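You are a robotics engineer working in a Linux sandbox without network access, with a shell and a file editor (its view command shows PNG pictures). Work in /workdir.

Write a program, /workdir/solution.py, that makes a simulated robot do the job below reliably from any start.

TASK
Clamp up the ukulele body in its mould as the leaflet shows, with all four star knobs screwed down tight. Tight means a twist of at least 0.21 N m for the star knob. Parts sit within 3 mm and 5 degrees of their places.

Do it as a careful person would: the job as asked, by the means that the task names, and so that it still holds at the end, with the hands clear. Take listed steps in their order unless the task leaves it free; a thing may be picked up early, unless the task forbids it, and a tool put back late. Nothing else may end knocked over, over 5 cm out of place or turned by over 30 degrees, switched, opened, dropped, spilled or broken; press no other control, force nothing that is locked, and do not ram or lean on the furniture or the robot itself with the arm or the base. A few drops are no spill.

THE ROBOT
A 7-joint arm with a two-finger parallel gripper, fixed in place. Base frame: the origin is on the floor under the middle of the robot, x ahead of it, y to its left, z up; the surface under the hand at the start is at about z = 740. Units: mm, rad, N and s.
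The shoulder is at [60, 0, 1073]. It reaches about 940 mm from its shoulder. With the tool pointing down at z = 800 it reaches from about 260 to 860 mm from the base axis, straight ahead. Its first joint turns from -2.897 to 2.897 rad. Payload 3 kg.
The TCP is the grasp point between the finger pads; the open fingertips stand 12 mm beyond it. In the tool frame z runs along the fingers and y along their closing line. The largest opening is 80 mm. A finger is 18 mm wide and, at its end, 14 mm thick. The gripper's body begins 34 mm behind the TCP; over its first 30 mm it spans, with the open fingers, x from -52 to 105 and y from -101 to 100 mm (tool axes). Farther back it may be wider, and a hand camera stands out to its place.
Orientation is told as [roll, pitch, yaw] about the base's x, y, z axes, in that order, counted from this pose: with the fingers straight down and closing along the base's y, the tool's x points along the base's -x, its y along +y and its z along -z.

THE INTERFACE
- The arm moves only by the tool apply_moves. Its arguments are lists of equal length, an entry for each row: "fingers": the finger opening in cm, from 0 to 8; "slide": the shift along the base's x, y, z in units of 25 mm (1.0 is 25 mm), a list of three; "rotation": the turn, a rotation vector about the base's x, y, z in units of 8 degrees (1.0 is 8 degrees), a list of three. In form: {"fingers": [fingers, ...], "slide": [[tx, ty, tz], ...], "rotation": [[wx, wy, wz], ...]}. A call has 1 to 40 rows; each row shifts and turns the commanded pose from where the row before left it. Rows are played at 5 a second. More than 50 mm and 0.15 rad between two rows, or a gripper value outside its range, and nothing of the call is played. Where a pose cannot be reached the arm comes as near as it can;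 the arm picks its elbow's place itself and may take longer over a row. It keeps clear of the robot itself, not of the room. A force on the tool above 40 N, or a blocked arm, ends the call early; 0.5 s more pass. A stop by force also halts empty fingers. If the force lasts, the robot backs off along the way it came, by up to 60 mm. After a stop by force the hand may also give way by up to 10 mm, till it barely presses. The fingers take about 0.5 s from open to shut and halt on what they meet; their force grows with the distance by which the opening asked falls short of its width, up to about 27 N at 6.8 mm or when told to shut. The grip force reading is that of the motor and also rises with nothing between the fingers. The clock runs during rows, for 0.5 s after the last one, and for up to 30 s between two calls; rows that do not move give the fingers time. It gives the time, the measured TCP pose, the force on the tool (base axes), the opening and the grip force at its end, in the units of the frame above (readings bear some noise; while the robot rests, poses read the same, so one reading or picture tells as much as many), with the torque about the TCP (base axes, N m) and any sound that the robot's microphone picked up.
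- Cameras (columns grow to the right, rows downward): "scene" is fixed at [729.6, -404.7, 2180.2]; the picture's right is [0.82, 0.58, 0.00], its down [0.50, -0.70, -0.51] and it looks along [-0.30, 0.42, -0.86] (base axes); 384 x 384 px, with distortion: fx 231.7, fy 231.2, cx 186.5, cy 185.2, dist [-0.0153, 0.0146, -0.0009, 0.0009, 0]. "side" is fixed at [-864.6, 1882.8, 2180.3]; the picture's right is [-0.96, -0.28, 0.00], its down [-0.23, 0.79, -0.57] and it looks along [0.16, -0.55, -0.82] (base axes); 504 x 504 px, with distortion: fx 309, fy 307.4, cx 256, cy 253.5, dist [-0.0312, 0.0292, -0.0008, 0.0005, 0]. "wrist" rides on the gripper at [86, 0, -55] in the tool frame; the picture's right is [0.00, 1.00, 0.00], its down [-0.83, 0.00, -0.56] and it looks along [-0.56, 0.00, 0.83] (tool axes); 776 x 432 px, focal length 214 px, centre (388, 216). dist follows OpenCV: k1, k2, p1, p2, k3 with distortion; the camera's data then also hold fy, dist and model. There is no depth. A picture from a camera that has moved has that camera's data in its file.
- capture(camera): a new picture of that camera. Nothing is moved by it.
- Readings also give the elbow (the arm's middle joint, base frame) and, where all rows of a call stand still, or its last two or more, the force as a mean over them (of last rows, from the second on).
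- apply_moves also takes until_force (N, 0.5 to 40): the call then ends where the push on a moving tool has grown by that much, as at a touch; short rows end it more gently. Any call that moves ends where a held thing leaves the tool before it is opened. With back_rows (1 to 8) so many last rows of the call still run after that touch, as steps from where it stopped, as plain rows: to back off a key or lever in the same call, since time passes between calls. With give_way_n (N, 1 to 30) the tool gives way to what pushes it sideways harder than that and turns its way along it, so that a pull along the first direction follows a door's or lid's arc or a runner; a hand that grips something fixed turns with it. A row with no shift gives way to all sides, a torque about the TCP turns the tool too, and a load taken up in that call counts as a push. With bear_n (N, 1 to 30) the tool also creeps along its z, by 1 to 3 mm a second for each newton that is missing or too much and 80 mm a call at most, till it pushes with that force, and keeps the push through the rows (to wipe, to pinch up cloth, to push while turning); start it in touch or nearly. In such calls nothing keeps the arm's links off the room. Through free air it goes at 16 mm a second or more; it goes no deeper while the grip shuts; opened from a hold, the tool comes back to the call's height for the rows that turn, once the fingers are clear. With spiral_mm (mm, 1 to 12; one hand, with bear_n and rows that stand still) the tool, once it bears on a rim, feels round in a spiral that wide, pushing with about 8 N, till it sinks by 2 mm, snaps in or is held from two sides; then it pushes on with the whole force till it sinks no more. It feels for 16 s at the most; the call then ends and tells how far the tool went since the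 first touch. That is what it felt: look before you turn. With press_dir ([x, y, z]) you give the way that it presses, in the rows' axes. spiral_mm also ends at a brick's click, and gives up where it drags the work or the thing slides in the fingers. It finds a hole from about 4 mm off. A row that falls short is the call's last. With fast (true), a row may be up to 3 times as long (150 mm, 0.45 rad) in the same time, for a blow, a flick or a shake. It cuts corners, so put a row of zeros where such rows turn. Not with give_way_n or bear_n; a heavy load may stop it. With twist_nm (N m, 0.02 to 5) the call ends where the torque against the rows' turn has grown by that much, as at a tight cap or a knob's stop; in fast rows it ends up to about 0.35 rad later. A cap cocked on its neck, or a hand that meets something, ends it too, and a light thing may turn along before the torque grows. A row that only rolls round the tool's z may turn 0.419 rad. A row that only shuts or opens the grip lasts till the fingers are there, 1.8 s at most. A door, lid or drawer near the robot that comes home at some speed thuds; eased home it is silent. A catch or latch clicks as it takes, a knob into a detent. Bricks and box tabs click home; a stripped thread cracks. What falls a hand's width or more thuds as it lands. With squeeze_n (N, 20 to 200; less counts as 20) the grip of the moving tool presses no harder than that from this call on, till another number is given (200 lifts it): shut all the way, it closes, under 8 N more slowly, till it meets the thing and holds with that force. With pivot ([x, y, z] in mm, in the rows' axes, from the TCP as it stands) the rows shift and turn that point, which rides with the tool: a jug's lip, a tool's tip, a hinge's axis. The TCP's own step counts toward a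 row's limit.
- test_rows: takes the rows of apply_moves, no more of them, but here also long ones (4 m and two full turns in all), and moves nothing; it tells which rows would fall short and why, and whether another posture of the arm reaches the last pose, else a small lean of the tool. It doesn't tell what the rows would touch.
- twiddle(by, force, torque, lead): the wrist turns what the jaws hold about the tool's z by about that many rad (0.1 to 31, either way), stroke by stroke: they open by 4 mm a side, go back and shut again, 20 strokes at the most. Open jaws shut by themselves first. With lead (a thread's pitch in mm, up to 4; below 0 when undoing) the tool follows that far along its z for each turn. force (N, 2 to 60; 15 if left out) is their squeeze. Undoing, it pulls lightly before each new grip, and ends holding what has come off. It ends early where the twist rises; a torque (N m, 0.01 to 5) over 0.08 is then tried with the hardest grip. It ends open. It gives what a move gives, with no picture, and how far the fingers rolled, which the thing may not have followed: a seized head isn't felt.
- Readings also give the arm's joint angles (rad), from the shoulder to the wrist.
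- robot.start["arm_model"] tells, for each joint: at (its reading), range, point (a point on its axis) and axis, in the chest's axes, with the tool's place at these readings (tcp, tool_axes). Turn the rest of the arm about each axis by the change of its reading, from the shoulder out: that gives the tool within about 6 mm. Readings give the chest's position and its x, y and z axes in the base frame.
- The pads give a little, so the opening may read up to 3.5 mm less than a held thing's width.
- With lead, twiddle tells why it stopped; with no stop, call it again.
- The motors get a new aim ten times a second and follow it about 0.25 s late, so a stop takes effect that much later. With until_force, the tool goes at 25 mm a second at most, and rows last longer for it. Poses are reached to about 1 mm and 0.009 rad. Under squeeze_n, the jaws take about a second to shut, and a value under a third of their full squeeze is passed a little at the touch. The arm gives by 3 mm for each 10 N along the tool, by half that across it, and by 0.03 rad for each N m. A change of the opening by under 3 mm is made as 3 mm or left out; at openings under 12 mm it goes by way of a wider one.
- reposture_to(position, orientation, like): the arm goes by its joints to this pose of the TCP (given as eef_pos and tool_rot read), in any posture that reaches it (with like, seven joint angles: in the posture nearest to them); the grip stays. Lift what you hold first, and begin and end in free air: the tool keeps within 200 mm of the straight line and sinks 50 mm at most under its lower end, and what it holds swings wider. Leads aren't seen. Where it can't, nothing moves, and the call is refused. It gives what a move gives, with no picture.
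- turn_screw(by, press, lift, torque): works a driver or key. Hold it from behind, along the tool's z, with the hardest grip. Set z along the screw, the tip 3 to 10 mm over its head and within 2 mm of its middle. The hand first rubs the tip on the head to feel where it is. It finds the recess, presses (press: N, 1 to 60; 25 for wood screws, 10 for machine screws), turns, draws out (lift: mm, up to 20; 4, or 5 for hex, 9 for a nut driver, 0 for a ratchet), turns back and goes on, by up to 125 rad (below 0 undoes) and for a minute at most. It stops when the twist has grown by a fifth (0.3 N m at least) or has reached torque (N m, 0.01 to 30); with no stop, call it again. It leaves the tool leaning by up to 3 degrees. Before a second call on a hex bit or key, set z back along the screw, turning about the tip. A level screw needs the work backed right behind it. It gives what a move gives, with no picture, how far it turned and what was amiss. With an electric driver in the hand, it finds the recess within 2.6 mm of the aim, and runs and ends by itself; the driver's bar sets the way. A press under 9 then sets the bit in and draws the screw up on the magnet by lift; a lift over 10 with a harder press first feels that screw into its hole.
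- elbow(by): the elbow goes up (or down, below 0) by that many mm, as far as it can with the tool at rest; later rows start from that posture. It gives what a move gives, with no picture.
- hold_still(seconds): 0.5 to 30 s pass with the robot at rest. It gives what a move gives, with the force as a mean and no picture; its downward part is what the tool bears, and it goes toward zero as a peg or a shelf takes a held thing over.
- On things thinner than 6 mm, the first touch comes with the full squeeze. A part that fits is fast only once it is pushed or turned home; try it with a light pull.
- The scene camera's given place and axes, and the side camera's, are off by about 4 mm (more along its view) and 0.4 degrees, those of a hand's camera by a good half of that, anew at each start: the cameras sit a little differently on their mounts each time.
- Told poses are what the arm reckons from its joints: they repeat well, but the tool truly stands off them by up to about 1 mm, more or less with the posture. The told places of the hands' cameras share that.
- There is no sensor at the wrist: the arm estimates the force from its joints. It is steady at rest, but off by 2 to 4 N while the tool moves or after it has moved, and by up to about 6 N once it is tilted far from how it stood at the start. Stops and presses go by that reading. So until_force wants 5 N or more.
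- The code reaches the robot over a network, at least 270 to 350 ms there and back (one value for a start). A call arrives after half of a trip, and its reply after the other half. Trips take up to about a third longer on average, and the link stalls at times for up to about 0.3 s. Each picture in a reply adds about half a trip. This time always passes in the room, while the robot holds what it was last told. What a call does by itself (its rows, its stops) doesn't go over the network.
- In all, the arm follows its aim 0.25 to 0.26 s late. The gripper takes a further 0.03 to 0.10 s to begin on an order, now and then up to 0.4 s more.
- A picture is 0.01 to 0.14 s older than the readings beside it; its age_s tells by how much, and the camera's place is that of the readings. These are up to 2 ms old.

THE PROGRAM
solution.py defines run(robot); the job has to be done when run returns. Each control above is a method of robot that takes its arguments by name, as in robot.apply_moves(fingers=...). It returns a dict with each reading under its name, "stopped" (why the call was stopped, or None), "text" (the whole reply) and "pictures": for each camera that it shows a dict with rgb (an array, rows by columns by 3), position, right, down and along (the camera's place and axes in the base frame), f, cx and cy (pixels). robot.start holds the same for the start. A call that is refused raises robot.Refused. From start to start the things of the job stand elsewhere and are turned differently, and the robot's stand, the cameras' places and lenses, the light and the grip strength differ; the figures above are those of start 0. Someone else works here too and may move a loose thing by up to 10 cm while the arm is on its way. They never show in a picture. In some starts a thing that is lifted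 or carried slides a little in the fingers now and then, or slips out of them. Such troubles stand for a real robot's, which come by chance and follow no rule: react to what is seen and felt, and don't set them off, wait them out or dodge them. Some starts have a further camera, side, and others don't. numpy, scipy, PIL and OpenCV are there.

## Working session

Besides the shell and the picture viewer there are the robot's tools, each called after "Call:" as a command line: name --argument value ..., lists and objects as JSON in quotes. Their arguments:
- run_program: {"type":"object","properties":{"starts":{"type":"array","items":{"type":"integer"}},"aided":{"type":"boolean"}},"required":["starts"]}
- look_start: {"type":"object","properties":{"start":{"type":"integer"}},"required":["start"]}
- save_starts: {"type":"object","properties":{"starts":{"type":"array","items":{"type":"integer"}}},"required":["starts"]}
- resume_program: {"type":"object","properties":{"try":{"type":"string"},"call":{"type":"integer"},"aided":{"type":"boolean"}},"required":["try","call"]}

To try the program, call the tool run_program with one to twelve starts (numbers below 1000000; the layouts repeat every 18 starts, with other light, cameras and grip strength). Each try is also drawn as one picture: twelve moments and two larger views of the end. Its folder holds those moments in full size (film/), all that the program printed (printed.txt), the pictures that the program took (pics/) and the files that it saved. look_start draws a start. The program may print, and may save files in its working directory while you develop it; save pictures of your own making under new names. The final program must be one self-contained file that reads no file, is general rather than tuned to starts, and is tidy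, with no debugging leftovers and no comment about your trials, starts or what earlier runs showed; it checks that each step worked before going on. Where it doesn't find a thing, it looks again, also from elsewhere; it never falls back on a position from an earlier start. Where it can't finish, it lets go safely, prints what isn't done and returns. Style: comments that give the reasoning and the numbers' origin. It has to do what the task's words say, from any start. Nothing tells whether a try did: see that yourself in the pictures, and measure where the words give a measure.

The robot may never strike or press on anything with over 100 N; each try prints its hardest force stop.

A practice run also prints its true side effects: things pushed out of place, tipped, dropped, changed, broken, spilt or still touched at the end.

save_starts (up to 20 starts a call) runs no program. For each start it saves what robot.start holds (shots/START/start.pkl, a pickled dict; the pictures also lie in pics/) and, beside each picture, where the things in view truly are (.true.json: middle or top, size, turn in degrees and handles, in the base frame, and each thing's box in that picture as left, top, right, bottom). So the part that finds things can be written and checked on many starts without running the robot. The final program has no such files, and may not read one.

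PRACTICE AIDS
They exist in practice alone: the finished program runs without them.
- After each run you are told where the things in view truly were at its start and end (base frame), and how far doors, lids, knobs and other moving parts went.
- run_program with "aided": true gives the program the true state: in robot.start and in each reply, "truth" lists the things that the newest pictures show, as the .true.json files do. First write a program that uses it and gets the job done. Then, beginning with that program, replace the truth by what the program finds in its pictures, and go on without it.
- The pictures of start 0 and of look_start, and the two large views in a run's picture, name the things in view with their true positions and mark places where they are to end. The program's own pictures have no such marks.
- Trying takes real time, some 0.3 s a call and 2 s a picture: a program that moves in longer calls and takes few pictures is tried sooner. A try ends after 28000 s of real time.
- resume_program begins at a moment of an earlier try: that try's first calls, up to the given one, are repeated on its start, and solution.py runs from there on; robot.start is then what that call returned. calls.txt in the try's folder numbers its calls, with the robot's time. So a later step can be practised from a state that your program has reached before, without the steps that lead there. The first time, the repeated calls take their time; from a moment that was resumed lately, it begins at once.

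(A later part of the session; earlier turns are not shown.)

```bash
cd /workdir && cat dev/c_zkit.py dev/c_parts.py dev/z_run.py dev/x4.py dev/final.sh dev/build.sh dev/rep.sh
```

```text
# ----------------------------------------------------------------------------
# The parts: where each waits, where it belongs and how it is held
# ----------------------------------------------------------------------------
EMPTY = 0.5      # the opening reads 0 with nothing between the pads, and 1.3 or more on a side's wall


class Grip:
    """The tool's pose in a part's frame, the width between the pads, and how much it is disliked.
    In a grip that is `askew` the part may turn as the pads close on it."""

    def __init__(self, at, closing, width, approach=-Z, cost=0.0, askew=False):
        y = unit(closing)
        self.T, self.width, self.cost = pose(at, np.c_[np.cross(y, approach), y, approach]), width, cost
        # Room for a millimetre or two of error on each side; under 12 mm the jaws take a detour.
        self.before, self.after = max(13, width + 8), max(13, width + 5)
        # The pads give by up to 3.5 mm.
        self.askew, self.least = askew, max(EMPTY, 0 if askew else width - 5)


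def from_above(at, closing, width, cost=0.0, leans=(0,)):
    """Grips from above with the camera on either side, leaning about the closing line."""
    return [Grip(at, side * np.array(closing, float), width, rot(unit(closing) * deg(lean)) @ -Z, cost + abs(lean) / 10)
            for side in (1, -1) for lean in leans]


def all_round(T, size, axis):
    """Grips on two opposite faces of a box at T, from every direction and on any patch of them."""
    closing, u, v = np.roll(T[:3, :3].T, -axis, 0)
    half = np.roll(size, -axis) / 2

    def face(across):
        return np.array([a * u + b * v for a in across(half[1]) for b in across(half[2])])

    samples, grips = face(lambda h: np.linspace(-h, h, int(h) + 3)), []
    # On a small face the pad's middle may well lie beyond the edge. A long part held far from its middle swings.
    patches = face(lambda h: np.linspace(-1, 1, 5) * (h + 3.5 if h < 8 else h if h < 60 else 30))
    angles = deg([a + b for a in range(0, 360, 90) for b in (0, 18, 36, 45, 54, 72)])
    for angle, patch in itertools.product(angles, patches):
        approach = rot(closing * angle) @ u
        # A pad is 18 mm square with its middle 3 mm beyond the TCP. It needs a span to hold a part against turning.
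        local = (samples - patch) @ np.c_[np.cross(closing, approach), approach]
        under = local[np.abs(local).max(1) < 8]
        span = np.linalg.norm(np.ptp(under, axis=0)) if len(under) else 0
        if span > 6:
            at, cost = T[:3, 3] + patch - 3 * approach, 12 / span + np.linalg.norm(patch) / 40
            grips += [Grip(at, side * closing, size[axis], approach, cost) for side in (1, -1)]
    return grips


def turns(count, over=False):
    """The turns about z, and the flips, that leave a part looking the same."""
    return np.array([pose(R=rot(Z * 2 * np.pi * k / count) @ flip)
                     for k in range(count) for flip in ([np.eye(3), rot(X * np.pi)] if over else [np.eye(3)])])


class Part(Thing):
    """`home` (its rest on the workboard, if it has one) and `seat` are in the mould's frame. `depth` is
    how far it slides from meeting its pins or pocket to its seat, `over` the height at which it is clear
    of all. `grips` serve to seat it. `ups` are its directions that may point up when it lies loose, and
    `faces` the boxes (pose, size, closing axis) by which it can be turned over."""

    def __init__(self, name, shape, home, seat, twins, grips, depth, over, ups=(Z,), faces=()):
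        super().__init__(name, shape)
        self.home, self.seat, self.twins, self.grips = home, seat, twins, grips
        self.depth, self.over, self.ups, self.faces = depth, over, ups, faces
        self.radius = np.linalg.norm(self.high - self.low) / 2
        self.middle = (self.low + self.high) / 2
        self.held = None      # its pose in the tool's frame while it is in the hand
        self.last_seen = None      # its pose before it went missing

    def holds(self):
        """The grips that serve to move it about on the bench: those in which the open hand is clear of it."""
        return self.grips + [grip for face in self.faces for grip in all_round(*face)
                             if nearest(carry(inv(grip.T), self.skin), hand_boxes(grip.before)) > 2.5]

    def centre(self, T=None):
        return carry(self.T if T is None else T, self.middle)

    def strays(self, T, other):
        """How far each corner of the part at T is from its place at another pose."""
        corners = np.where(CORNERS, self.low, self.high)
        return carry(T, corners) - carry(other, corners)

    def stances(self, ups, step):
        """The part resting on the origin, with each of these directions up and turned by steps of about `step`."""
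        count, kept = 12 * int(np.ceil(np.pi / 6 / step)), np.zeros((0, 3, 3))
        for up, k in itertools.product(ups, range(count)):
            R = rot(Z * 2 * np.pi * k / count) @ Rotation.align_vectors([Z], [up])[0].as_matrix()
            # The trace tells the angle between two rotations: twins of a kept one are left out.
            if np.einsum("kij,tij->kt", kept, R @ self.twins[:, :3, :3]).max(initial=0) < 1 + 2 * np.cos(3 / count):
                kept = np.vstack([kept, R[None]])
        return [pose(-R @ self.middle * [1, 1, 0] - Z * self.bottom(pose(R=R)), R) for R in kept]


LEANS = (0, -12, 12, -24, 24)


def side(hand):
    wall = body_outline(-1.7, 240)[:241] * [hand, 1]

    def on_wall(y):
        """A frame in the wall, with its x across it."""
        k = np.argmin(np.abs(wall[:, 1] - y))
        along = wall[k + 1] - wall[k - 1]
        return flat(*wall[k], 0, np.arctan2(-along[0], along[1]))

    # Held by its wall between two pockets, near its centre of mass. 14 mm of it stand out of the mould.
    grips = [g for y, cost in ((10, 0), (20, 2), (-32, 8))
             for g in from_above(carry(on_wall(y), 26.5 * Z), on_wall(y)[:3, 0], 2.4, cost)]
    home = flat(0, -285, BOARD + 25, -np.pi / 2) @ flat(15 * hand, -1.1, 0)
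    # It may topple onto its two bouts or its two ends. Near the ends its wall is upright even then.
    return Part("bent side", side_shape(hand), home, flat(0, 0, FLOOR + 25), turns(1), grips, RIM - FLOOR, 55,
                (Z, unit([-hand, 0.167, 0]), hand * X, -Z),
                [(on_wall(y), (2.4, 16, 50), 0) for y in (-115.4, -109, -45, 15, 100, 112, 115.4)])


def block(name, shape, y):
    # The fingers sit off the middle, away from the wall, and high, to keep the hand's body above the studs.
    size = 2 * shape[0].high
    grips = [g for off in (-4.5, 4.5) for g in from_above((0, off, 26.5), X, size[0], 0, LEANS)]
    return Part(name, shape, None, flat(0, y, FLOOR + 24.5), turns(2, True), grips, PIN_TOP - FLOOR, 62,
                (Z, Y, X), [(pose(), size, axis) for axis in range(3)])


def spreader():
    return Part("waist spreader", SPREADER, None, flat(0, WAIST_PINS, FLOOR + 12), turns(2, True),
                from_above((0, 0, 12), Y, 18.6, 0, LEANS), PIN_TOP - FLOOR, 62,
                (Z, Y, X), [(pose(), 2 * SPREADER[0].high, axis) for axis in (1, 2)])


def brace(name, length, home, y):
    # The fingertips stay just above the rests. At the medium brace's middle the neck block is in their way.
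    grips = [g for off in (0, -34, 34) for g in from_above((off, 0, 8.5), Y, 7, abs(off) / 20, LEANS)]
    return Part(name, [brick(length, 7, 10)], home, flat(0, y, SIDE_TOP - 5.6), turns(2, True), grips, 9.5, 20,
                (Z, Y, X), [(pose(), (length, 7, 10), axis) for axis in (1, 2)])


def soundboard():
    # One finger goes into the sound hole and the other to the waist, where the two edges are nearest.
    # Each flat pad bridges a hollow edge and so stands off it a little. A rest runs under the hole's
    # edge, so the fingertips end level with the underside; higher still if it lies on the bare bench.
    grips = []
    for hand, (z, cost) in itertools.product((1, -1), ((10.5, 0), (11.7, 3))):
        closing = unit([hand * 52.7, 11.5, 0])
        grips += from_above(np.array([0, -44, z]) + 37.4 * closing, closing, 34.6, cost)
    return Part("soundboard", SOUNDBOARD, flat(32, 268, 767.9, np.pi / 2), flat(0, 0, SIDE_TOP + 1.25), turns(1),
                grips, RIM_PIN_TOP - SIDE_TOP, 18)


def bar(home, y):
    # Held 10 mm off its middle, so that the camera sees the nearer hole: nothing else tells how it sits
    # lengthwise. The second grip keeps the hand's body higher, where the leaflet stands close.
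    grips = [Grip((-10, 0, z), Y, 24, cost=cost) for z, cost in ((7.5, 0), (12, 0.7))]
    return Part("clamp bar", BAR, home, flat(0, y, BAR_TOP - 8), turns(2, True), grips, STUD_TOP - BAR_TOP + 16, 40,
                (Z, Y, X), [(pose(), 2 * BAR[0].high, axis) for axis in (1, 2)])


def washer(home, x, y):
    # The second grip is for a washer that has fallen flat on the bench.
    grips = from_above((0, 0, 9), Y, 22, 0, (0, -18, 18)) + from_above((0, 0, 11.4), Y, 22, 2)
    return Part("washer", WASHER, home, flat(x, y, BAR_TOP + 1.5), turns(12), grips, STUD_TOP - BAR_TOP, 24)


def knob(x, y):
    # Best held on two lobes a side. Beside the workboard's edge it may have to be held askew, or high up.
    grips = [g for spin, width, cost in ((90, 26.8, 0), (0, 30.4, 0.7), (15, 29.5, 1), (-15, 29.5, 1))
             for z, more in ((8, 0), (12.5, 0.7), (16.5, 2))
             for g in from_above(z * Z, rot(Z * deg(spin)) @ X, width, cost + more)]
    grips += from_above(8 * Z, Y, 26.8, 0, (-24, 24))
    # It may lie on its top, on two lobes, or slant on two lobes and the boss. It is turned over by two lobes' tips.
    return Part("star knob", KNOB, None, flat(x, y, BAR_TOP + 3 + 9.5), turns(6), grips,
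                STUD_TOP - BAR_TOP - 3, 22, (Z, Y, -Z, unit([0, 0.8, 0.6])), [(pose(3.75 * Z), (30.4, 2, 11.5), 0)])


def kit():
    """All parts, in the leaflet's order."""
    return ([side(1), side(-1), block("neck block", NECK_BLOCK, NECK_PIN), block("tail block", TAIL_BLOCK, TAIL_PIN),
             spreader(), brace("long brace", 160.5, flat(-33, -428, 765.8), 55),
             brace("short brace", 100, flat(147, -345, 765.8, np.pi / 2), -8),
             brace("medium brace", 115, flat(147, -428, 765.8), -80), soundboard(),
             bar(BAR_HOMES[0], 56), bar(BAR_HOMES[1], -74)]
            + [washer(home, *stud) for home, stud in zip(WASHER_HOMES, STUDS)] + [knob(*stud) for stud in STUDS])


# ----------------------------------------------------------------------------
# The kit, as measured from pictures. The mould's frame has its origin under the
# mould's middle at floor level, y towards TAIL and x towards the clamp bars.
# A part's own origin is its middle; sides and soundboard share the cavity's x, y.
# ----------------------------------------------------------------------------
BENCH, BOARD, FLOOR, RIM = 740.0, 752.7, 762.4, 798.2      # tops of bench, workboard, cavity floor, mould
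PIN_TOP, RIM_PIN_TOP, STUD_TOP = 776.4, 823.0, 846.0
THREAD, PITCH = 5.7, 1.0      # a knob slips down its M6 stud to this height above its seat
SIDE_TOP = FLOOR + 50
BAR_TOP = SIDE_TOP + 2.5 + 16
LEDGES = np.array([FLOOR, RIM, SIDE_TOP + 2.5, BAR_TOP])      # where a thing may come to lie in or on the mould
BOARD_X, BOARD_Y = (-138.0, 232.0), 460.0
STUDS = [(x, y) for y in (56.0, -74.0) for x in (103.0, -103.0)]
NECK_PIN, TAIL_PIN, WAIST_PINS, RIM_PINS = -100.1, 104.1, -26.4, 134.0
# Half of the cavity's outline, from neck to tail.
CAVITY_POINTS = [(0, -117.2), (19.9, -116.4), (39.6, -111.5), (52.9, -102.9), (60.3, -89.9), (62.2, -77),
                 (60.3, -61.2), (54.4, -44.3), (51.1, -25), (54.7, -8.3), (64.7, 8), (76.3, 26.8), (83.2, 44.6),
                 (84.7, 60), (81.9, 78), (72.3, 95.4), (57.3, 107.3), (39.8, 113.6), (20, 116.6), (0, 117.2)]
POCKETS = [(50.6, -80.0), (43.2, -8.0), (73.3, 55.0)]      # inner end (x) and middle (y) of each


def body_outline(outwards=0.0, n=48):
    """The cavity's outline moved outwards; points 0 to n are its +x half."""
    half = np.array(CAVITY_POINTS, float)
    loop = np.vstack([half, half[-2::-1] * [-1, 1]])
    t = np.r_[0, np.cumsum(np.linalg.norm(np.diff(loop, axis=0), axis=1))]
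    spline, s = CubicSpline(t, loop, bc_type="periodic"), np.linspace(0, t[-1], 2 * n, endpoint=False)
    return spline(s) + outwards * unit(spline(s, 1))[:, ::-1] * [1, -1]


def mould_shape():
    cavity = body_outline()
    shape = [Prism(rectangle(-118, 118, -152, 152), BOARD, RIM, holes=[cavity], lines="t"),
             Prism(cavity, BOARD, FLOOR, lines="")]
    shape += [Prism(circle(x, y, 6, 8), RIM, STUD_TOP, lines="u") for x, y in STUDS]
    shape += [Prism(circle(0, y, 6, 8), RIM, RIM_PIN_TOP, lines="") for y in (-RIM_PINS, RIM_PINS)]
    pins = [(0, NECK_PIN), (0, TAIL_PIN), (25, WAIST_PINS), (-25, WAIST_PINS)]
    return shape + [Prism(circle(x, y, 4, 8), FLOOR, PIN_TOP, lines="") for x, y in pins]


def side_shape(hand):
    """A bent side for the +x (hand 1) or -x (hand -1) half: 2.4 thick, 0.5 inside the cavity."""
    outer, inner = body_outline(-0.5)[:49], body_outline(-2.9)[:49]
    outer[[0, -1], 0] = inner[[0, -1], 0] = 0.5
    shape = [Prism(np.vstack([outer, inner[::-1]]) * [hand, 1], -25, 25)]
    for x, y in POCKETS:
        for y0, y1, top in ((y - 7.5, y - 4, 23.9), (y + 4, y + 7.5, 23.9), (y - 4, y + 4, 14.4)):
            wall = np.interp([y0, y1], inner[:, 1], inner[:, 0]) + 0.5
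            outline = np.array([[x, y0], [wall[0], y0], [wall[1], y1], [x, y1]])
            shape.append(Prism(outline * [hand, 1], 8.2, top, lines="t" if top > 20 else ""))
    return shape


def soundboard_shape():
    half = body_outline(1.2)[:49]
    half = half[half[:, 0] > 15]
    half = np.vstack([[12, -145], [12, -118.1], half, [12, 118.1], [12, 145]])
    holes = [circle(0, -44, 44, 28), circle(0, RIM_PINS, 6.6, 12), circle(0, -RIM_PINS, 6.6, 12)]
    return [Prism(np.vstack([half, half[::-1] * [-1, 1]]), -1.25, 1.25, holes=holes, lines="t")]


MOULD = mould_shape()
WORKBOARD = [box(*BOARD_X, -BOARD_Y, BOARD_Y, BENCH, BOARD)]
SOUNDBOARD = soundboard_shape()
BAR = [brick(234, 24, 16, holes=[circle(-103, 0, 7.8, 12), circle(103, 0, 7.8, 12)])]
WASHER = [Prism(circle(0, 0, 22, 24), -1.5, 1.5, holes=[circle(0, 0, 6.6, 12)], lines="t")]

NECK_BLOCK = [brick(43.6, 21.7, 49, holes=[circle(0, 0, 6.6, 12)])]
TAIL_BLOCK = [brick(35.8, 14, 49, holes=[circle(0, 0, 6.4, 12)])]
SPREADER = [brick(95.6, 18.6, 24, holes=[circle(x, 0, 7, 12) for x in (-25, 25)])]
LOBES = 13.6 + 1.6 * np.cos(np.arange(36) * np.pi / 3)      # six lobes, one of them on the x axis
KNOB = [Prism(circle(0, 0, 2, 36) * LOBES[:, None], -2, 9.5, holes=[circle(0, 0, 6.2, 12)]),
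        Prism(circle(0, 0, 15.2), -9.5, -2, holes=[circle(0, 0, 6.2, 12)], lines="bu")]

# The hand, in the tool's frame. Its shadow is drawn a little large, to mask it in pictures.
HAND_SHADOW_FRAME = pose(R=np.c_[Y, Z, X])


def hand_shadow(opening):
    finger = np.array([[-1, 13], [15.5, 13], [16, -6], [30, -26], [32, -60], [4, -60], [4, -28], [8, -22],
                       [6, -10], [-1, -10]]) + [opening / 2, 0]
    return [Prism(finger, -10.5, 10.5), Prism(finger * [-1, 1], -10.5, 10.5), box(-104, 104, -100, -34, -22, 22)]


# The workboard has fixed rests for bars, braces, soundboard and washers. Those of the soundboard
# are drawn 1.5 low, because a fingertip has to come right down to one of them.
BAR_HOMES = [flat(x, 0, 786.7, np.pi / 2) for x in (157, 209)]
WASHER_HOMES = [flat(-58 + 70 * k, 382, 764.2) for k in range(4)]
RESTS = ([box(x - 17, x + 17, y - 8, y + 8, BOARD, 778.7, lines="t") for x in (157, 209) for y in (-70, 70)]
         + [box(x - 4, x + 4, -440, -416, BOARD, 760.8, lines="t") for x in (-81, 15, 112.5, 181.5)]
         + [box(135, 159, y - 4, y + 4, BOARD, 760.8, lines="t") for y in (-375, -315)]
         + [box(x - 5, x + 5, 233, 303, BOARD, 765.1, lines="t") for x in (-38, 62)]
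         + [Prism(circle(*T[:2, 3], 10), BOARD, 762.7, lines="t") for T in WASHER_HOMES])

# The leaflet is an A3 card that leans back at 62 degrees on a prop. It is a prism on its side:
# LEAFLET_FRAME takes it to a level frame under the middle of its foot, x towards its back.
LEAFLET = [Prism([[0, 2.5], [1, 2], [140, 264], [139, 264.5]], -210, 210),
           Prism([[2, 2], [190, 0], [140, 262]], -209, 209, lines="")]
LEAFLET_FRAME = pose(R=np.c_[X, Z, -Y])



def run(robot):
    job = Job(robot)
    try:
        job.work()
        print("The body is clamped up in its mould, and all four star knobs are tight.")
    except Exception as trouble:      # whatever went wrong, the hand still has to let go
        left = [f"fit the {part.name}" for part in job.parts if not part.done] + ["tighten the star knobs"]
        print(f"Not finished: {trouble}. Still to do: {', '.join(left)}.")
    try:
        job.withdraw(100)
    except (Trouble, robot.Refused) as trouble:
        print(f"The hand may not be clear of the work: {trouble}.")


import pickle, time, traceback, base64, zlib
LOG=[]; STATES=[]; OUT=open('log.txt','w'); DEG=np.array([1,1,1,57.3,57.3,57.3]); CALLS=[0]; T0=time.time()
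np.set_printoptions(precision=2,suppress=True,linewidth=200)
STATE=None
def say(*a):
    print(f'[{len(LOG)} c{CALLS[0]} {time.time()-T0:.0f}s]',*[round(float(x),2) if isinstance(x,(float,np.floating)) else x for x in a],file=OUT,flush=True)
class Counted:
    def __init__(s,r): s._r=r; s.start=r.start; s.Refused=r.Refused
    def __getattr__(s,n):
        f=getattr(s._r,n)
        def g(**k):
            CALLS[0]+=1; r=f(**k); t=r.get('text','')
            if r.get('stopped') and not any(x in r['stopped'] for x in ('torque',)): say('   STOP',n,r['stopped'][:150],r.get('eef_pos'),r.get('force'))
            for line in t.split('\n'):
                if line.startswith(('sound','heard','micro')): say('   SOUND',line[:100])
            return r
        return g
def logged(w):
    arm=w.arm
    def look():
        arm.rest(); r=arm.robot.capture(camera='wrist'); v=View(r['pictures']['wrist'],arm.tool,arm.opening,arm.mount)
        LOG.append(dict(pic=r['pictures']['wrist'],tool=arm.tool,opening=arm.opening,truth=r.get('truth'),q=arm.joints,parts=[(p.T,p.held if p is w.load else None) for p in w.parts],done=[p.done for p in w.parts],call=CALLS[0],leaflet=w.leaflet.T)); return v
    arm.look=look
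def restored(robot):
    S=pickle.loads(zlib.decompress(base64.b64decode(STATE))); r=Counted(robot); CALLS[0]=S['call']
    r.start=dict(S['start'],**{k:v for k,v in robot.start.items() if k!='pictures'}); r.start['chest position']=S['start']['chest position']; r.start['chest axes']=S['start']['chest axes']
    w=Job(r); w.arm.mount.T=S['mount']; w.mould.T=w.board.T=w.rests.T=S['M']; w.leaflet.T=S['leaflet']; w.arm.fingers=w.arm.opening
    for p,(T,H),d in zip(w.parts,S['parts'],S['done']):
        p.T,p.done,p.held=T,d,H; p.last_seen=w.mould.T@flat(0,420 if p.shape is KNOB else -280,BOARD)
        if H is not None: w.load=p; w.arm.fingers=0
    return w
def main(w):
    if STATE is not None: w.survey=w.spot_leaflet=w.take_stock=lambda:None
    w.work(); w.withdraw(100); print('done')
def run(robot):
    cv2.setNumThreads(1)
    w=Job(Counted(robot)) if STATE is None else restored(robot); logged(w)
    try: main(w)
    except Exception: say(traceback.format_exc()); print(traceback.format_exc()[-300:])
    finally:
        pickle.dump(dict(log=LOG,M=w.mould.T,mount=w.arm.mount.T),open('close.pkl','wb'))
#!/bin/bash
cd /workdir; cat dev/[a-w]_*.py dev/z_run.py | grep -v '#DBG$' | cat -s > /tmp/final0.py
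python3 - <<'P'
import re
s=open('/tmp/final0.py').read()
# two blank lines before top-level definitions and section heads
s=re.sub(r'\n+(?=(def |class |@|# -{20,}\n# \w))','\n\n\n',s)
s=re.sub(r'(# -{20,})\n\n\n(?=def |class )',r'\1\n',s)
s=re.sub(r'(\n    [^\n]*\n)\n(?=[A-Za-z#])',r'\1\n\n',s)
open('/workdir/solution.py','w').write(s)
P
python3 -m py_compile solution.py; python3 -m pyflakes solution.py 2>/dev/null; wc solution.py
#!/bin/bash
cd /workdir; cat dev/[a-w]_*.py "$@" > solution.py; python3 -m py_compile solution.py
#!/bin/bash
# summary of the newest runs
cd /workdir; n=$(ls runs | tail -1 | cut -c1-3); n=${1:-$n}
for r in runs/${n}_*; do echo "$r: $(grep -c '\] == ' $r/log.txt) checks; last: $(tail -1 $r/log.txt | cut -c1-110)"; grep "TROUBLE\|Error\|SOUND\|plan.*stops [^0]\|STOP.*\(40 N\|block\|left\)" $r/log.txt | sed 's/ grip \[.*\] tilt/ tilt/; s/ | chest.*//; s/\] [^]]*joints allow.*/]/' | cut -c1-140 | head -${2:-25}; done
```

```bash
cd /workdir && grep -n "" runs/042_start121/log.txt | cut -c1-190 | head -75; ls runs/042_start121 runs/042_start121/film | head -40
```

```text
1:[8 c24 32s] mould [628.22  20.26   0.  ] 0.05 0.96
2:[10 c30 38s] leaflet (array([304.47,   6.43]), np.float64(2.273614318580788))
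3:[14 c42 153s] guesses [('wais', 0.98), ('neck', 0.95), ('tail', 0.91), ('wais', 0.6), ('wais', 0.6), ('tail', 0.55), ('tail', 0.54), ('tail', 0.54)]
4:[14 c42 153s] found waist spreader 0.98 at [ 266.2 -320.3  749.3] up [-0.  1. -0.] x [ 0.27  0.96 -0.  ]
5:[14 c42 153s] found neck block 0.95 at [ 156.7 -246.1  777.2] up [-0. -0.  1.] x [ 0.92  0.38 -0.  ]
6:[14 c42 153s] found tail block 0.91 at [ 221.8 -148.2  777.2] up [-0. -0.  1.] x [ 0.87  0.5  -0.  ]
7:[18 c54 222s] guesses [('star', 0.89), ('star', 0.89), ('star', 0.83), ('star', 0.74), ('star', 0.74), ('star', 0.69), ('star', 0.69), ('star', 0.59)]
8:[18 c54 222s] found star knob 0.89 at [-76.3 476.4 749.5] up [-0. -0.  1.] x [ 1.    0.04 -0.  ]
9:[18 c54 222s] found star knob 0.89 at [-139.5  481.8  749.5] up [-0.  0.  1.] x [ 0.82  0.57 -0.  ]
10:[18 c54 223s] found star knob 0.83 at [153.  478.1 753.4] up [ 0.  1. -0.] x [-0.99  0.17  0.  ]
11:[18 c54 253s] closer look [-149.96  455.06  752.  ]
12:[20 c60 264s] guesses [('star', 0.87), ('star', 0.53), ('star', 0.47), ('star', 0.47)]
13:[20 c60 264s] found star knob 0.87 at [-153.5  458.1  755.2] up [-0.19  0.98  0.01] x [-0.37 -0.91 -0.19]
14:[20 c60 289s] plan bent side stops 0 cost 1.85 grip [63.8   9.69 26.5 ] [-0.82  0.57 -0.  ] tilt [0. 0.]
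15:[21 c63 295s]   refit bent side [-0.05 -0.4  -1.07 -0.01  0.06 -0.15] 0.19
16:[21 c63 295s] TROUBLE the bent side isn't where it was 13.3 [   8.58 -362.56  854.  ] , 1.724, 0.215, 0.784, -0.066] | elbow: [297.9, -98.0, 1275.1] | chest position: [0.1, -0.1, 1073.0] 
17:[21 c63 295s] hunt bent side 0 [  -1.1  -342.32  752.7 ]
18:[24 c72 301s]   review bent side [-0.   -0.09  0.61  0.23  0.06  0.05] 0.88
19:[24 c72 302s]   review long brace [-0.12 -0.01  0.53 -0.45  0.07 -0.07] 0.9
20:[24 c72 302s]   review short brace [ 0.56 -0.37 -0.06  0.03 -0.16  0.18] 0.97
21:[24 c72 357s] guesses [('bent', 0.96), ('bent', 0.96), ('bent', 0.47), ('bent', 0.46), ('bent', 0.44), ('bent', 0.44), ('bent', 0.44), ('bent', 0.43)]
22:[24 c72 357s] found bent side 0.96 at [ -19.4 -280.7  777.7] up [ 0. -0.  1.] x [ 0.07 -1.    0.  ]
23:[24 c72 357s] plan bent side stops 0 cost 1.84 grip [63.8   9.69 26.5 ] [-0.82  0.57 -0.  ] tilt [0. 0.]
24:[25 c75 363s]   refit bent side [-0.2  -0.14  0.51 -0.14 -0.14  0.09] 0.91
25:[25 c78 364s]   gripped 2.1 [-0.6 -0.5  4.2] [0.07 0.17 0.51 0.08 0.05 0.17]
26:[26 c82 372s]   held [-2.74  0.5   2.74] [-0.64 -0.27  0.92] 0.64 2.1
27:[26 c82 372s]   mould [-0.03 -0.15  0.01] [-0.06  0.09  0.01] 0.97
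28:[27 c86 379s]   held [-0.05  0.11  0.06] [-0.06  0.47 -0.06] 0.68 2.1
29:[27 c86 379s]   enter 0 None [-1.  -0.4  2.5] heights -4.2 -2.61 [-0.08 -0.23 32.56 -0.31  0.23 -0.16]
30:[27 c87 382s]    STOP apply_moves stopped in row 10: the force on the tool changed by as much as was asked; the commanded pose now lies on the row's line, as far along as the tool got [69
31:[27 c87 382s]   down stopped in row 10: [-0.2  3.7  3.7] [ 0.53  2.21 12.17  0.33 -0.06 -0.44]
32:[28 c93 391s]   held [ 0.54 -0.41 -2.49] [ 0.48 11.16  0.48] 0.8 2.1
33:[28 c93 391s]   enter 1.0 None [-0.3  0.3  1.1] heights -23.15 26.53 [-2.49 -4.46 41.87 -9.85  6.03 -0.77]
34:[29 c99 398s]   held [ 0.01  0.07 -0.02] [ 0.35 -0.04 -0.05] 0.92 2.1
35:[29 c99 398s]   enter 1.5 None [0.7 0.8 2.6] heights -4.09 -3.44 [-0.63  0.07 31.88  0.08 -0.21 -0.02]
36:[29 c100 399s]   down None [-1.  -0.3  3. ] [ 0.17  0.37  0.88  0.08 -0.21 -0.02]
37:[30 c105 402s]   refit bent side [ 0.37  0.06  0.04  0.05 -0.07  0.  ] 0.87
38:[30 c105 402s]   refit bent side [-0.06  0.13 -1.    0.08 -0.04  0.02] 0.87
39:[30 c105 402s] == bent side 0.87 0.87 [ 0.37  0.06  0.04  0.05 -0.07  0.  ] [ 0.38  0.05 -0.04  0.07 -0.19  0.  ]
40:[30 c105 416s] plan bent side stops 0 cost 1.88 grip [-63.8    9.69  26.5 ] [-0.82 -0.57 -0.  ] tilt [0.23 0.  ]
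41:[31 c108 418s]   refit bent side [-0.32  0.16  0.05 -0.11 -0.05 -0.12] 0.89
42:[31 c111 419s]   gripped 2.1 [ 0.3 -0.2  2.2] [ 0.26  0.44 -0.19 -0.05 -0.1  -0.16]
43:[32 c115 426s]   held [-1.71 -0.17  1.72] [ 0.56 -0.13 -1.16] 0.71 2.1
44:[32 c115 426s]   mould [-0.15 -0.15  0.41] [ 0.02 -0.01 -0.02] 0.97
45:[33 c121 436s]   held [ 1.92  0.16 -1.89] [-0.89  0.64 -0.05] 0.83 2.1
46:[33 c121 436s]   enter 0 None [-2.1  2.7  2.9] heights -4.64 0.57 [ 0.86 -2.2  33.58 -1.19  0.25  0.11]
47:[34 c127 451s]   held [-0.25 -0.01  0.08] [-0.49  2.68  0.2 ] 0.85 2.1
48:[34 c127 451s]   enter 1.0 None [-2.7 -1.3  2.6] heights -8.8 3.73 [ 0.71 -1.08 34.28 -2.57 -1.38 -0.18]
49:[35 c133 470s]   held [-0.22  0.01  0.16] [-0.03  2.49  0.17] 0.87 2.1
50:[35 c133 470s]   enter 1.5 None [-3.1 -2.5  1.7] heights -7.58 3.01 [ 0.98 -1.02 34.73 -2.   -1.64 -0.24]
51:[36 c139 486s]   held [-0.26  0.01  0.09] [0.14 3.11 0.31] 0.87 2.1
52:[36 c139 486s]   enter 1.0 None [-2.2 -2.4 -0.2] heights -8.73 4.56 [ 0.52 -0.64 35.03 -2.62 -1.76 -0.58]
53:[37 c145 505s]   held [-0.17 -0.04  0.09] [0.06 2.91 0.11] 0.86 2.1
54:[37 c145 505s]   enter 2.0 None [-1.2 -4.1  1. ] heights -9.42 3.98 [ 0.85 -0.78 34.43 -2.62 -1.83 -0.23]
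55:[38 c151 522s]   held [-0.2   0.03  0.12] [-0.15  2.81 -0.28] 0.82 2.1
56:[38 c151 522s]   enter 1.5 None [-1.4 -3.2  1.8] heights -8.08 4.15 [ 0.94 -0.51 34.92 -2.46 -1.47  0.35]
57:[39 c157 541s]   held [-0.13 -0.    0.13] [ 0.08  2.74 -0.22] 0.85 2.1
58:[39 c157 541s]   enter 2.5 None [ 0.4 -1.2  1.4] heights -8.84 2.85 [ 0.99 -0.36 33.83 -2.35 -1.4   0.14]
59:[39 c158 544s] TROUBLE the bent side doesn't go in 2.1 [-62.6   9.4 857.7] s allow a turn about the tool's z of: [4.538, -2.094] | chest position: [0.1, -0.1, 1073.0] | chest axes: [[1.0,
60:[40 c162 552s]   held [ 0.08  0.1  -0.06] [ 0.28 -0.09 -0.72] 0.95 2.1
61:[40 c164 554s]   set down None [-1.1 -2.   1.4] [ 0.15  0.45  0.53 -0.3   0.11 -0.14]
62:[41 c168 556s]   refit bent side [-0.53 -0.11  0.59  0.08 -0.06 -0.13] 0.91
63:[41 c168 556s] plan bent side stops 0 cost 1.89 grip [-63.8    9.69  26.5 ] [-0.82 -0.57 -0.  ] tilt [0. 0.]
64:[42 c171 558s]   refit bent side [ 0.48 -0.13  0.61  0.   -0.06  0.1 ] 0.89
65:[42 c174 559s]   gripped 2.1 [-0.8 -0.3  1.9] [-0.2   0.13  0.05  0.12 -0.05 -0.05]
66:[43 c178 570s]   held [-0.27 -0.21  2.61] [ 0.01 -0.92 -1.14] 0.79 2.1
67:[43 c178 570s]   mould [0.16 0.9  0.13] [-0.   -0.04 -0.03] 0.97
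68:[44 c184 580s]   held [-0.18  0.51  0.  ] [ 2.26  0.12 -1.28] 0.73 2.1
69:[44 c184 580s]   enter 0 None [-0.3  1.9  4.9] heights -5.82 1.19 [ 1.12  1.77 35.08  0.96 -2.16  1.3 ]
70:[45 c190 595s]   held [-0.02  0.26  0.1 ] [ 1.6  -0.36 -0.82] 0.77 2.1
71:[45 c190 595s]   enter 1.0 None [-0.9  3.8  4.7] heights -5.29 0.83 [ 1.3   1.41 34.57  1.02 -1.36  0.6 ]
72:[46 c196 611s]   held [ 0.2   0.07 -0.07] [ 0.55 -1.79 -0.15] 0.82 2.3
73:[46 c196 611s]   enter 1.5 None [0.2 3.  3.2] heights -5.39 0.31 [-0.18  0.95 33.19  1.36  0.09 -0.07]
74:[47 c202 622s]   held [ 0.13  0.01 -0.09] [ 0.03 -1.51 -0.27] 0.84 2.3
75:[47 c202 622s]   enter 1.0 None [-2.   7.2  4.5] heights -4.56 0.72 [ 0.39  0.55 33.59  1.15  0.4   0.3 ]
runs/042_start121:
calls.txt
close.pkl
film
film.png
log.txt
pics
printed.txt
solution.py

runs/042_start121/film:
00_0s.png
01_53s.png
02_129s.png
03_296s.png
04_459s.png
05_709s.png
06_1000s.png
07_1302s.png
08_1608s.png
09_1992s.png
10_2453s.png
11_3017s.png
```

```bash
cd /workdir && cat dev/e_arm.py
```

```text
# ----------------------------------------------------------------------------
# The arm: what it reaches, what it would touch, and how it is moved
# ----------------------------------------------------------------------------
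class Trouble(Exception):
    """A step didn't go as meant."""


class Dropped(Trouble):
    """The part has left the fingers."""


class Stuck(Trouble):
    """Trying again won't help."""


class Chain:
    """The arm's joints, from robot.start["arm_model"]."""

    def __init__(self, start):
        model = start["arm_model"]
        chest = pose(start["chest position"], np.array(start["chest axes"]).T)
        self.rest, self.range = np.array(model["at"]), np.array(model["range"])
        self.point = carry(chest, model["point"])
        self.axis = unit(model["axis"]) @ chest[:3, :3].T
        self.tool = chest @ pose(model["tcp"], squared(np.array(model["tool_axes"]).T))
        self.twist = np.zeros((7, 4, 4))
        self.twist[:, :3] = [np.c_[np.cross(np.eye(3), a), np.cross(p, a)] for p, a in zip(self.point, self.axis)]
        self.shoulder, elbow, wrist = self.point[[0, 3, 5]]
        self.span = np.linalg.norm(elbow - self.shoulder) + np.linalg.norm(wrist - elbow)
        self.wrist = carry(inv(self.tool), wrist)

    def slack(self, tools):
        """How far the arm is from full stretch at these poses. The wrist stands off the tool's axis,
        on whichever side the shoulder is."""
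        x, y, z = np.einsum("...ij,...i->j...", tools[..., :3, :3], self.shoulder - tools[..., :3, 3])
        return self.span - np.hypot(z - self.wrist[2], np.hypot(x, y) - np.hypot(*self.wrist[:2]))

    def forward(self, q):
        """The tool's pose, and each joint's point and axis."""
        turn = (q - self.rest)[:, None, None]
        links = np.eye(4) + np.sin(turn) * self.twist + (1 - np.cos(turn)) * (self.twist @ self.twist)
        for k in range(1, 7):
            links[k] = links[k - 1] @ links[k]
        points, axes = (links[:, :3, :3] @ np.dstack([self.point, self.axis])).transpose(2, 0, 1)
        return links[6] @ self.tool, points + links[:, :3, 3], axes

    def solve(self, T, q, lift=0.0):
        """Joint angles near q that reach T, or None. `lift` draws the elbow up on the way. A joint at
        its stop is left out, which near the base swings the elbow aside, as the robot does too.
        The last joint's stops are left to the caller."""
        low, high = np.vstack([self.range[:6] + [0.02, -0.02], [-np.inf, np.inf]]).T
        damping, elbow = 50 * np.eye(6), np.eye(7)[2]
        for _ in range(50):
            tool, points, axes = self.forward(q)
            error = gap(tool, T) * [1, 1, 1, 200, 200, 200]      # a rad counts as 200 mm
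            if error @ error < 0.25:
                return q
            J, free = np.vstack([np.cross(axes, tool[:3, 3] - points).T, 200 * axes.T]), np.ones(7)
            for _ in range(2):
                inverse = (J * free).T @ np.linalg.inv((J * free) @ J.T + damping)
                step = inverse @ error - lift * free.min() * q[2] * (elbow - inverse[2] @ J)
                free = free * ~((q <= low) & (step < 0) | (q >= high) & (step > 0))
                if free.all():
                    break
            q = np.clip(q + step / max(1, np.abs(step).max() / 0.4), low, high)

    def roll_left(self, q):
        """How far the last joint is from its nearer stop."""
        return min(q[6] - self.range[6, 0], self.range[6, 1] - q[6])

    def fold_left(self, q):
        """How far the elbow is from being folded up to its stop."""
        return self.range[3, 1] - q[3]

    def posture(self, T):
        """The elbow-up posture for T, or None. Where the elbow has to swing aside it may go either way, so
        both must do, and not by over 1.25 rad. The last joint keeps some play for an elbow that strays."""
        if self.slack(T) < 0:
            return None
        bearing = np.arctan2(T[1, 3], T[0, 3] - self.shoulder[0])
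        for swing in (0.3, -0.3):
            q = np.array([bearing - swing, 0.4, swing, 1.8, 0, 0.94, 0])
            q[6] = rotvec(self.forward(q)[0][:3, :3].T @ T[:3, :3])[2]
            q = self.solve(T, q, lift=0.5)
            if q is None:
                return None
            q[6] = self.range[6].mean() + wrap(q[6] - self.range[6].mean())
            if self.roll_left(q) < 0.25 or self.fold_left(q) < 0.03 and abs(q[2]) > 1.25:
                return None
            if self.fold_left(q) > 0.1:
                break
        return q

    def direct(self, start, end):
        """Whether the robot would go straight in the joints' angles between two postures. It seeks a way
        of its own where the tool would stray by 200 mm or sink by 50."""
        points = np.array([self.forward(q)[0][:3, 3] for q in np.linspace(start, end, 30)])
        strays = cdist(points, np.linspace(points[0], points[-1], 30)).min(1).max()
        return strays < 150 and points[:, 2].min() > points[[0, -1], 2].min() - 35

    def balls(self, q):
        """Wrist and forearm as balls (x, y, z, radius); the forearm bulges along the wrist's axis."""
        _, points, axes = self.forward(q)
        back = unit(points[3] - points[5])
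        sizes = ((0, 0, 60), (0, 65, 55), (0, -65, 55), (80, 50, 55), (80, -50, 55), (170, 0, 75), (270, 0, 70))
        return np.array([np.r_[points[5] + along * back + aside * axes[5], radius] for along, aside, radius in sizes])


def hand_boxes(opening):
    """The hand as rounded boxes (x0, x1, y0, y1, z0, z1, radius) in the tool's frame."""
    half = opening / 2
    finger = [(9, 14, -6, 12), (10, 22, -17, -6), (10.5, 28, -34, -17)]      # half width, thickness, z0, z1
    return np.array([(-x, x, half, half + y, z0, z1, 0) for x, y, z0, z1 in finger]
                    + [(-x, x, -half - y, -half, z0, z1, 0) for x, y, z0, z1 in finger]
                    + [(-19, 19, -96, 96, -58, -39, 5), (-26, 26, -97, 97, -100, -62, 7),      # body
                       (-52, 0, -20, 20, -85, -45, 0), (21, 89, 0, 0, -63, -63, 17),           # its lug, the camera
                       (-30, 30, -40, 40, -130, -130, 35), (0, 0, 0, 0, -215, -150, 52)])      # flange, last joint


def nearest(points, boxes):
    """How near the points come to the rounded boxes."""
    out = np.maximum(np.maximum(boxes[:, 0:6:2] - points[:, None], points[:, None] - boxes[:, 1:6:2]), 0)
    return np.min(np.sqrt(np.einsum("ijk,ijk->ij", out, out)) - boxes[:, 6], initial=np.inf)


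class Space:
    """What stands around, for telling how near the robot comes to it."""
    ROOMY = 20.0      # larger clearances aren't told apart

    def __init__(self, mould, things):
        self.to_mould = inv(mould)
        self.cloud = np.vstack([np.zeros((0, 3))] + [carry(t.T, t.skin) for t in things])
        self.columns = np.vstack([self.cloud.T, np.ones(len(self.cloud))]).astype(np.float32, order="C")

    def level(self, points):
        """The height of the workboard or the bench under each point."""
        x, y, _ = carry(self.to_mould, points).T
        return np.where((x > BOARD_X[0]) & (x < BOARD_X[1]) & (np.abs(y) < BOARD_Y), BOARD, BENCH)

    def on_mould(self, points):
        return np.all(np.abs(carry(self.to_mould, points)[..., :2]) < MOULD[0].high[:2], -1)

    def ground(self, points):
        """The bench beyond the work isn't surveyed, so it is taken to be piled with things: low ones
        at the two ends, tall ones along the wall."""
        x, y, _ = carry(self.to_mould, points).T
        return self.level(points) + np.max([70 * (y < -550), 20 * (y > 610), 80 * (x > 440), 220 * (x > 540)], 0)

    def sunk(self, thing, T):
        """How deep a thing at T would stick in the bench, or the other things in its first prism."""
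        points, depth = carry(T, thing.skin), thing.shape[0].depths(carry(inv(T), self.cloud))
        # A point just over the workboard's edge may belong to a thing that leans on it.
        under = np.min([self.level(points + step) for step in 2.5 * np.vstack([np.eye(3)[:2], -np.eye(3)[:2]])], 0)
        return max(np.max(under - points[:, 2]), 2 * depth.max(initial=0))

    def over_ground(self, poses, boxes):
        """How far the boxes stay above the ground, for each of these poses."""
        corners = np.where(CORNERS[:, None], boxes[:, 0:6:2], boxes[:, 1:6:2]).reshape(-1, 3)
        points = (corners @ poses[:, :3, :3].transpose(0, 2, 1) + poses[:, None, :3, 3]).reshape(-1, 3)
        return np.min((points[:, 2] - self.ground(points)).reshape(len(poses), -1) - np.tile(boxes[:, 6], 8), 1)

    def boxes_clear(self, T, boxes):
        clear = self.over_ground(T[None], boxes)[0]
        if clear < 0:
            return clear
        local = inv(T)[:3].astype(np.float32) @ self.columns
        reach = boxes[:, 6:] + self.ROOMY
        low, high = np.float32([(boxes[:, 0:6:2] - reach).min(0), (boxes[:, 1:6:2] + reach).max(0)])[..., None]
        return min(clear, self.ROOMY, nearest(local[:, np.all((local > low) & (local < high), 0)].T, boxes))

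    def balls_clear(self, balls):
        under = balls[:, 2] - balls[:, 3]
        high = self.cloud[self.columns[2] > under.min() - self.ROOMY]
        away = cdist(high, balls[:, :3]) - balls[:, 3]
        return min(np.min(under - self.ground(balls[:, :3])), np.min(away, initial=self.ROOMY))

    def hand_clear(self, tool, opening):
        return self.boxes_clear(tool, hand_boxes(opening))

    def thing_clear(self, thing, T):
        return self.boxes_clear(T, np.r_[np.c_[thing.low, thing.high].ravel(), 0][None])


def between(A, B, pace=35.0, spin=0.0):
    """Poses from A (left out) to B, a row apart. The turn about the vertical is made apart from
    the rest, so that a `spin` of a whole turn can send it the other way round."""
    turn = B[:3, :3] @ A[:3, :3].T
    yaw = np.arctan2(turn[1, 0] - turn[0, 1], turn[0, 0] + turn[1, 1])
    lean, way = rotvec(rot(-Z * yaw) @ turn), B[:3, 3] - A[:3, 3]
    yaw -= spin * np.sign(yaw)
    rows = int(max(np.linalg.norm(way), 250 * (abs(yaw) + np.linalg.norm(lean))) / pace) + 1
    return [pose(A[:3, 3] + t * way, rot(Z * yaw * t) @ rot(lean * t) @ A[:3, :3])
            for t in np.arange(1, rows + 1) / rows]


class Arm:
    def __init__(self, robot):
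        self.robot, self.chain = robot, Chain(robot.start)
        self.note(robot.start)
        self.aim, self.fingers = self.tool, 80.0      # what the robot was last told
        picture = robot.start["pictures"]["wrist"]
        self.mount = Mount(picture, self.tool)
        self.first_view = View(picture, self.tool, self.opening, self.mount)

    def note(self, reply):
        self.tool = pose(reply["eef_pos"], Rotation.from_euler("xyz", reply["tool_rot"]).as_matrix() @ DOWN)
        self.joints, self.force = np.array(reply["joint angles"]), np.array(reply["force"])
        self.opening, self.reply = reply["opening"], reply

    def rest(self):
        """Waits for the arm to settle: the wrist still turns a little after a move's reply."""
        self.note(self.robot.hold_still(seconds=0.5))

    def look(self):
        self.rest()
        return View(self.robot.capture(camera="wrist")["pictures"]["wrist"], self.tool, self.opening, self.mount)

    def play(self, poses, **options):
        """Goes through the poses, a row each. Returns why the robot stopped short, if it did."""
        for first in range(0, len(poses), 40):
            rows = poses[first:first + 40]
            steps = np.array([gap(A, B) for A, B in zip([self.aim] + rows, rows)])
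            slide, rotation = (steps[:, :3] / 25).tolist(), (steps[:, 3:] / deg(8)).tolist()
            fingers = [self.fingers / 10] * len(rows)
            self.note(self.robot.apply_moves(fingers=fingers, slide=slide, rotation=rotation, **options))
            self.aim = rows[-1]
            if self.reply["stopped"]:
                return self.halted()

    def halted(self):
        """Why the last call was stopped, if it was. The robot's aim is then where it stands."""
        stopped = self.reply["stopped"]
        if stopped:
            self.aim = self.tool
            if "left the tool" in stopped:
                raise Dropped("a part slipped from the fingers")
        return stopped

    def glide(self, poses):
        """Moves through free air."""
        self.landed(self.play(poses + poses[-1:] * 2))

    def landed(self, stopped):
        off, turned = apart(self.aim, self.tool)
        # A landing has a lasting error of up to 1.5 mm and a chance one of 0.3 mm. Later steps
        # are counted from where the arm truly got, less some of the chance.
        self.aim = nudged(self.aim, gap(self.aim, self.tool) * (1 if off > 0.8 or turned > 0.006 else 0.6))
        if stopped or off > 6 or turned > 0.05:
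            raise Trouble(stopped or "the arm didn't get where it was sent")

    def line(self, goal, pace=20.0):
        self.glide(between(self.aim, goal, pace))

    def creep(self, goal, pace=3.0):
        """Moves till it touches something: 8 N is twice the error of the force reading."""
        return self.play(between(self.aim, goal, pace), until_force=8)

    def set_fingers(self, opening):
        self.fingers = opening
        self.play([self.aim])

    def follows(self, poses, q, needed, space, load):
        """The posture after following the poses from q, if each is in reach and as clear as needed."""
        for T, least in zip(poses, np.broadcast_to(needed, len(poses))):
            q = self.chain.solve(T, q)
            if q is None or self.chain.roll_left(q) < 0.03 or self.clearance(T, q, space, load) < least:
                return None
        return q

    def clearance(self, T, q, space, load):
        return min(space.hand_clear(T, max(self.opening, self.fingers)), space.balls_clear(self.chain.balls(q)),
                   space.thing_clear(load, T @ load.held) if load else space.ROOMY)

    def routes(self, goal, end, space, load):
        """Ways to the goal, lowest first, that go straight up, across and straight down: the rows up, the
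        posture after them, the two ends of the way across, the rows down and the clearance that these need."""
        start = self.aim
        at_start, at_goal = self.clearance(start, self.joints, space, load), self.clearance(goal, end, space, load)
        for least, rise in itertools.product((6, 0.5), (0, 25, 55, 90, 140, 210)):
            A, B = (raised(T, max(start[2, 3], goal[2, 3]) + rise - T[2, 3]) for T in (start, goal))
            up = between(start, A)
            q = self.follows(up, self.joints, min(least, at_start - 1), space, load)
            if q is not None:
                yield up, q, B, between(B, goal), min(least, at_goal - 1)

    def by_rows(self, goal, end, space, load, inwards):
        """Rows to the goal, with the way across clear by 12 mm and bowed towards the robot by `inwards`,
        and the posture that they end in."""
        for (up, q, B, down, needed), spin in itertools.product(self.routes(goal, end, space, load), (0, 2 * np.pi)):
            across = between(up[-1], B, spin=spin)
            bow = inwards * np.sin(np.pi * np.arange(1, len(across) + 1) / len(across))
            across = [shifted(T, -by * unit(T[:3, 3] * [1, 1, 0])) for T, by in zip(across, bow)]
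            across = [T for a, b in zip(up[-1:] + across, across) for T in between(a, b, 40)]
            last = self.follows(across + down, q, [12] * (len(across) - 1) + [needed] * (len(down) + 1), space, load)
            if last is not None:
                return up + across + down, last
        return None, None

    def hop(self, end, T):
        """Goes straight in the joints' angles to a posture with the tool at T, and tells whether it got there.
        A way that the robot wouldn't keep to, or refuses, is made in halves."""
        if self.chain.direct(self.joints, end):
            angles = Rotation.from_matrix(T[:3, :3] @ DOWN).as_euler("xyz")
            with contextlib.suppress(self.robot.Refused):
                self.note(self.robot.reposture_to(position=T[:3, 3].tolist(), orientation=angles.tolist(),
                                                  like=end.tolist()))
                say('  hopped', self.joints - end, gap(T, self.tool) * DEG)  #DBG
                self.aim = T
                self.landed(self.halted())
                return True
        say('  HALVED', self.joints, end, self.chain.direct(self.joints, end))  #DBG
        middle = (self.joints + end) / 2
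        return np.abs(end - middle).max() > 0.2 and self.hop(middle, self.chain.forward(middle)[0]) and self.hop(end, T)

    def by_joints(self, goal, end, space, load, wide):
        """Goes to the goal, across by the joints, if that way is clear, and direct or allowed to swing `wide`.
        Tells whether it did."""
        for up, q, B, down, needed in self.routes(goal, end, space, load):
            over = self.follows(between(goal, B), end, needed, space, load)
            if over is None or not (wide or self.chain.direct(q, over)):
                continue
            postures = np.linspace(q, over, int(np.abs(over - q).max() / 0.06) + 2)
            if all(self.clearance(self.chain.forward(posture)[0], posture, space, load) > 15 for posture in postures):
                say('  hop', q, over, 'WIDE' * wide)  #DBG
                self.glide(up)
                if not self.hop(over, B):
                    return False
                self.glide(down)
                return True
        return False

    def travel(self, goal, space, load=None):
        """Goes to the goal by a clear way, and tells whether there was one. In rows the robot picks its own
        elbow and wrist, which wind up from move to move. Where they would end far from the posture that
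        the plans expect, or can't follow, it goes by its joints."""
        end = self.chain.posture(goal)
        if end is None:
            return False
        rows, last = self.by_rows(goal, end, space, load, 0)
        if (rows is None or np.abs(last - end).max() > 0.7) and self.by_joints(goal, end, space, load, False):
            return True
        # A bow leads round the leaflet, or round the robot's own base.
        for inwards in (0, 130, -80):
            rows, _ = self.by_rows(goal, end, space, load, inwards)
            if rows:
                self.glide(rows)
                return True
        return self.by_joints(goal, end, space, load, True)
```

```bash
cd /workdir && python3 - <<'P'
from PIL import Image
import glob
fs=sorted(glob.glob('runs/042_start121/pics/*wrist.png'))
print(len(fs), fs[:3])
P
ls runs/042_start121/pics | head -8; cat dev/v1.py
```

```text
235 ['runs/042_start121/pics/000_wrist.png', 'runs/042_start121/pics/004_wrist.png', 'runs/042_start121/pics/008_wrist.png']
000_scene.json
000_scene.png
000_side.json
000_side.png
000_wrist.json
000_wrist.png
004_wrist.json
004_wrist.png
# usage: v1.py run idx[,idx..] [scale] [parts]  -> v/a.png ; whole pictures with the believed parts drawn
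exec(open('/workdir/dev/lib.py').read())
V,M=close(f'/workdir/runs/{sys.argv[1]}/close.pkl'); K=kit(); s=float(sys.argv[3]) if len(sys.argv)>3 else 1
which=list(map(int,sys.argv[4].split(','))) if len(sys.argv)>4 else []
ims=[]
for i in map(int,sys.argv[2].split(',')):
    v=V[i-1]; B=[(K[k].shape,T if H is None else v.tool@H) for k,(T,H) in enumerate(v.parts) if k in which and T is not None]
    c=v.eye+100*v.rays(np.array([388,200.]))
    w,h=(776,400) if s<=1 else (776,480)
    ims.append(show(v,c,w,h,s,B,text=i,gamma=.8,spacing=3))
cv2.imwrite('/workdir/v/a.png',grid(ims,2) if len(ims)>1 else ims[0])
```

```bash
cd /workdir && python3 dev/v1.py 042_start121 27,28,29,30,32,33 1 && echo ok
```

```text
ok
```

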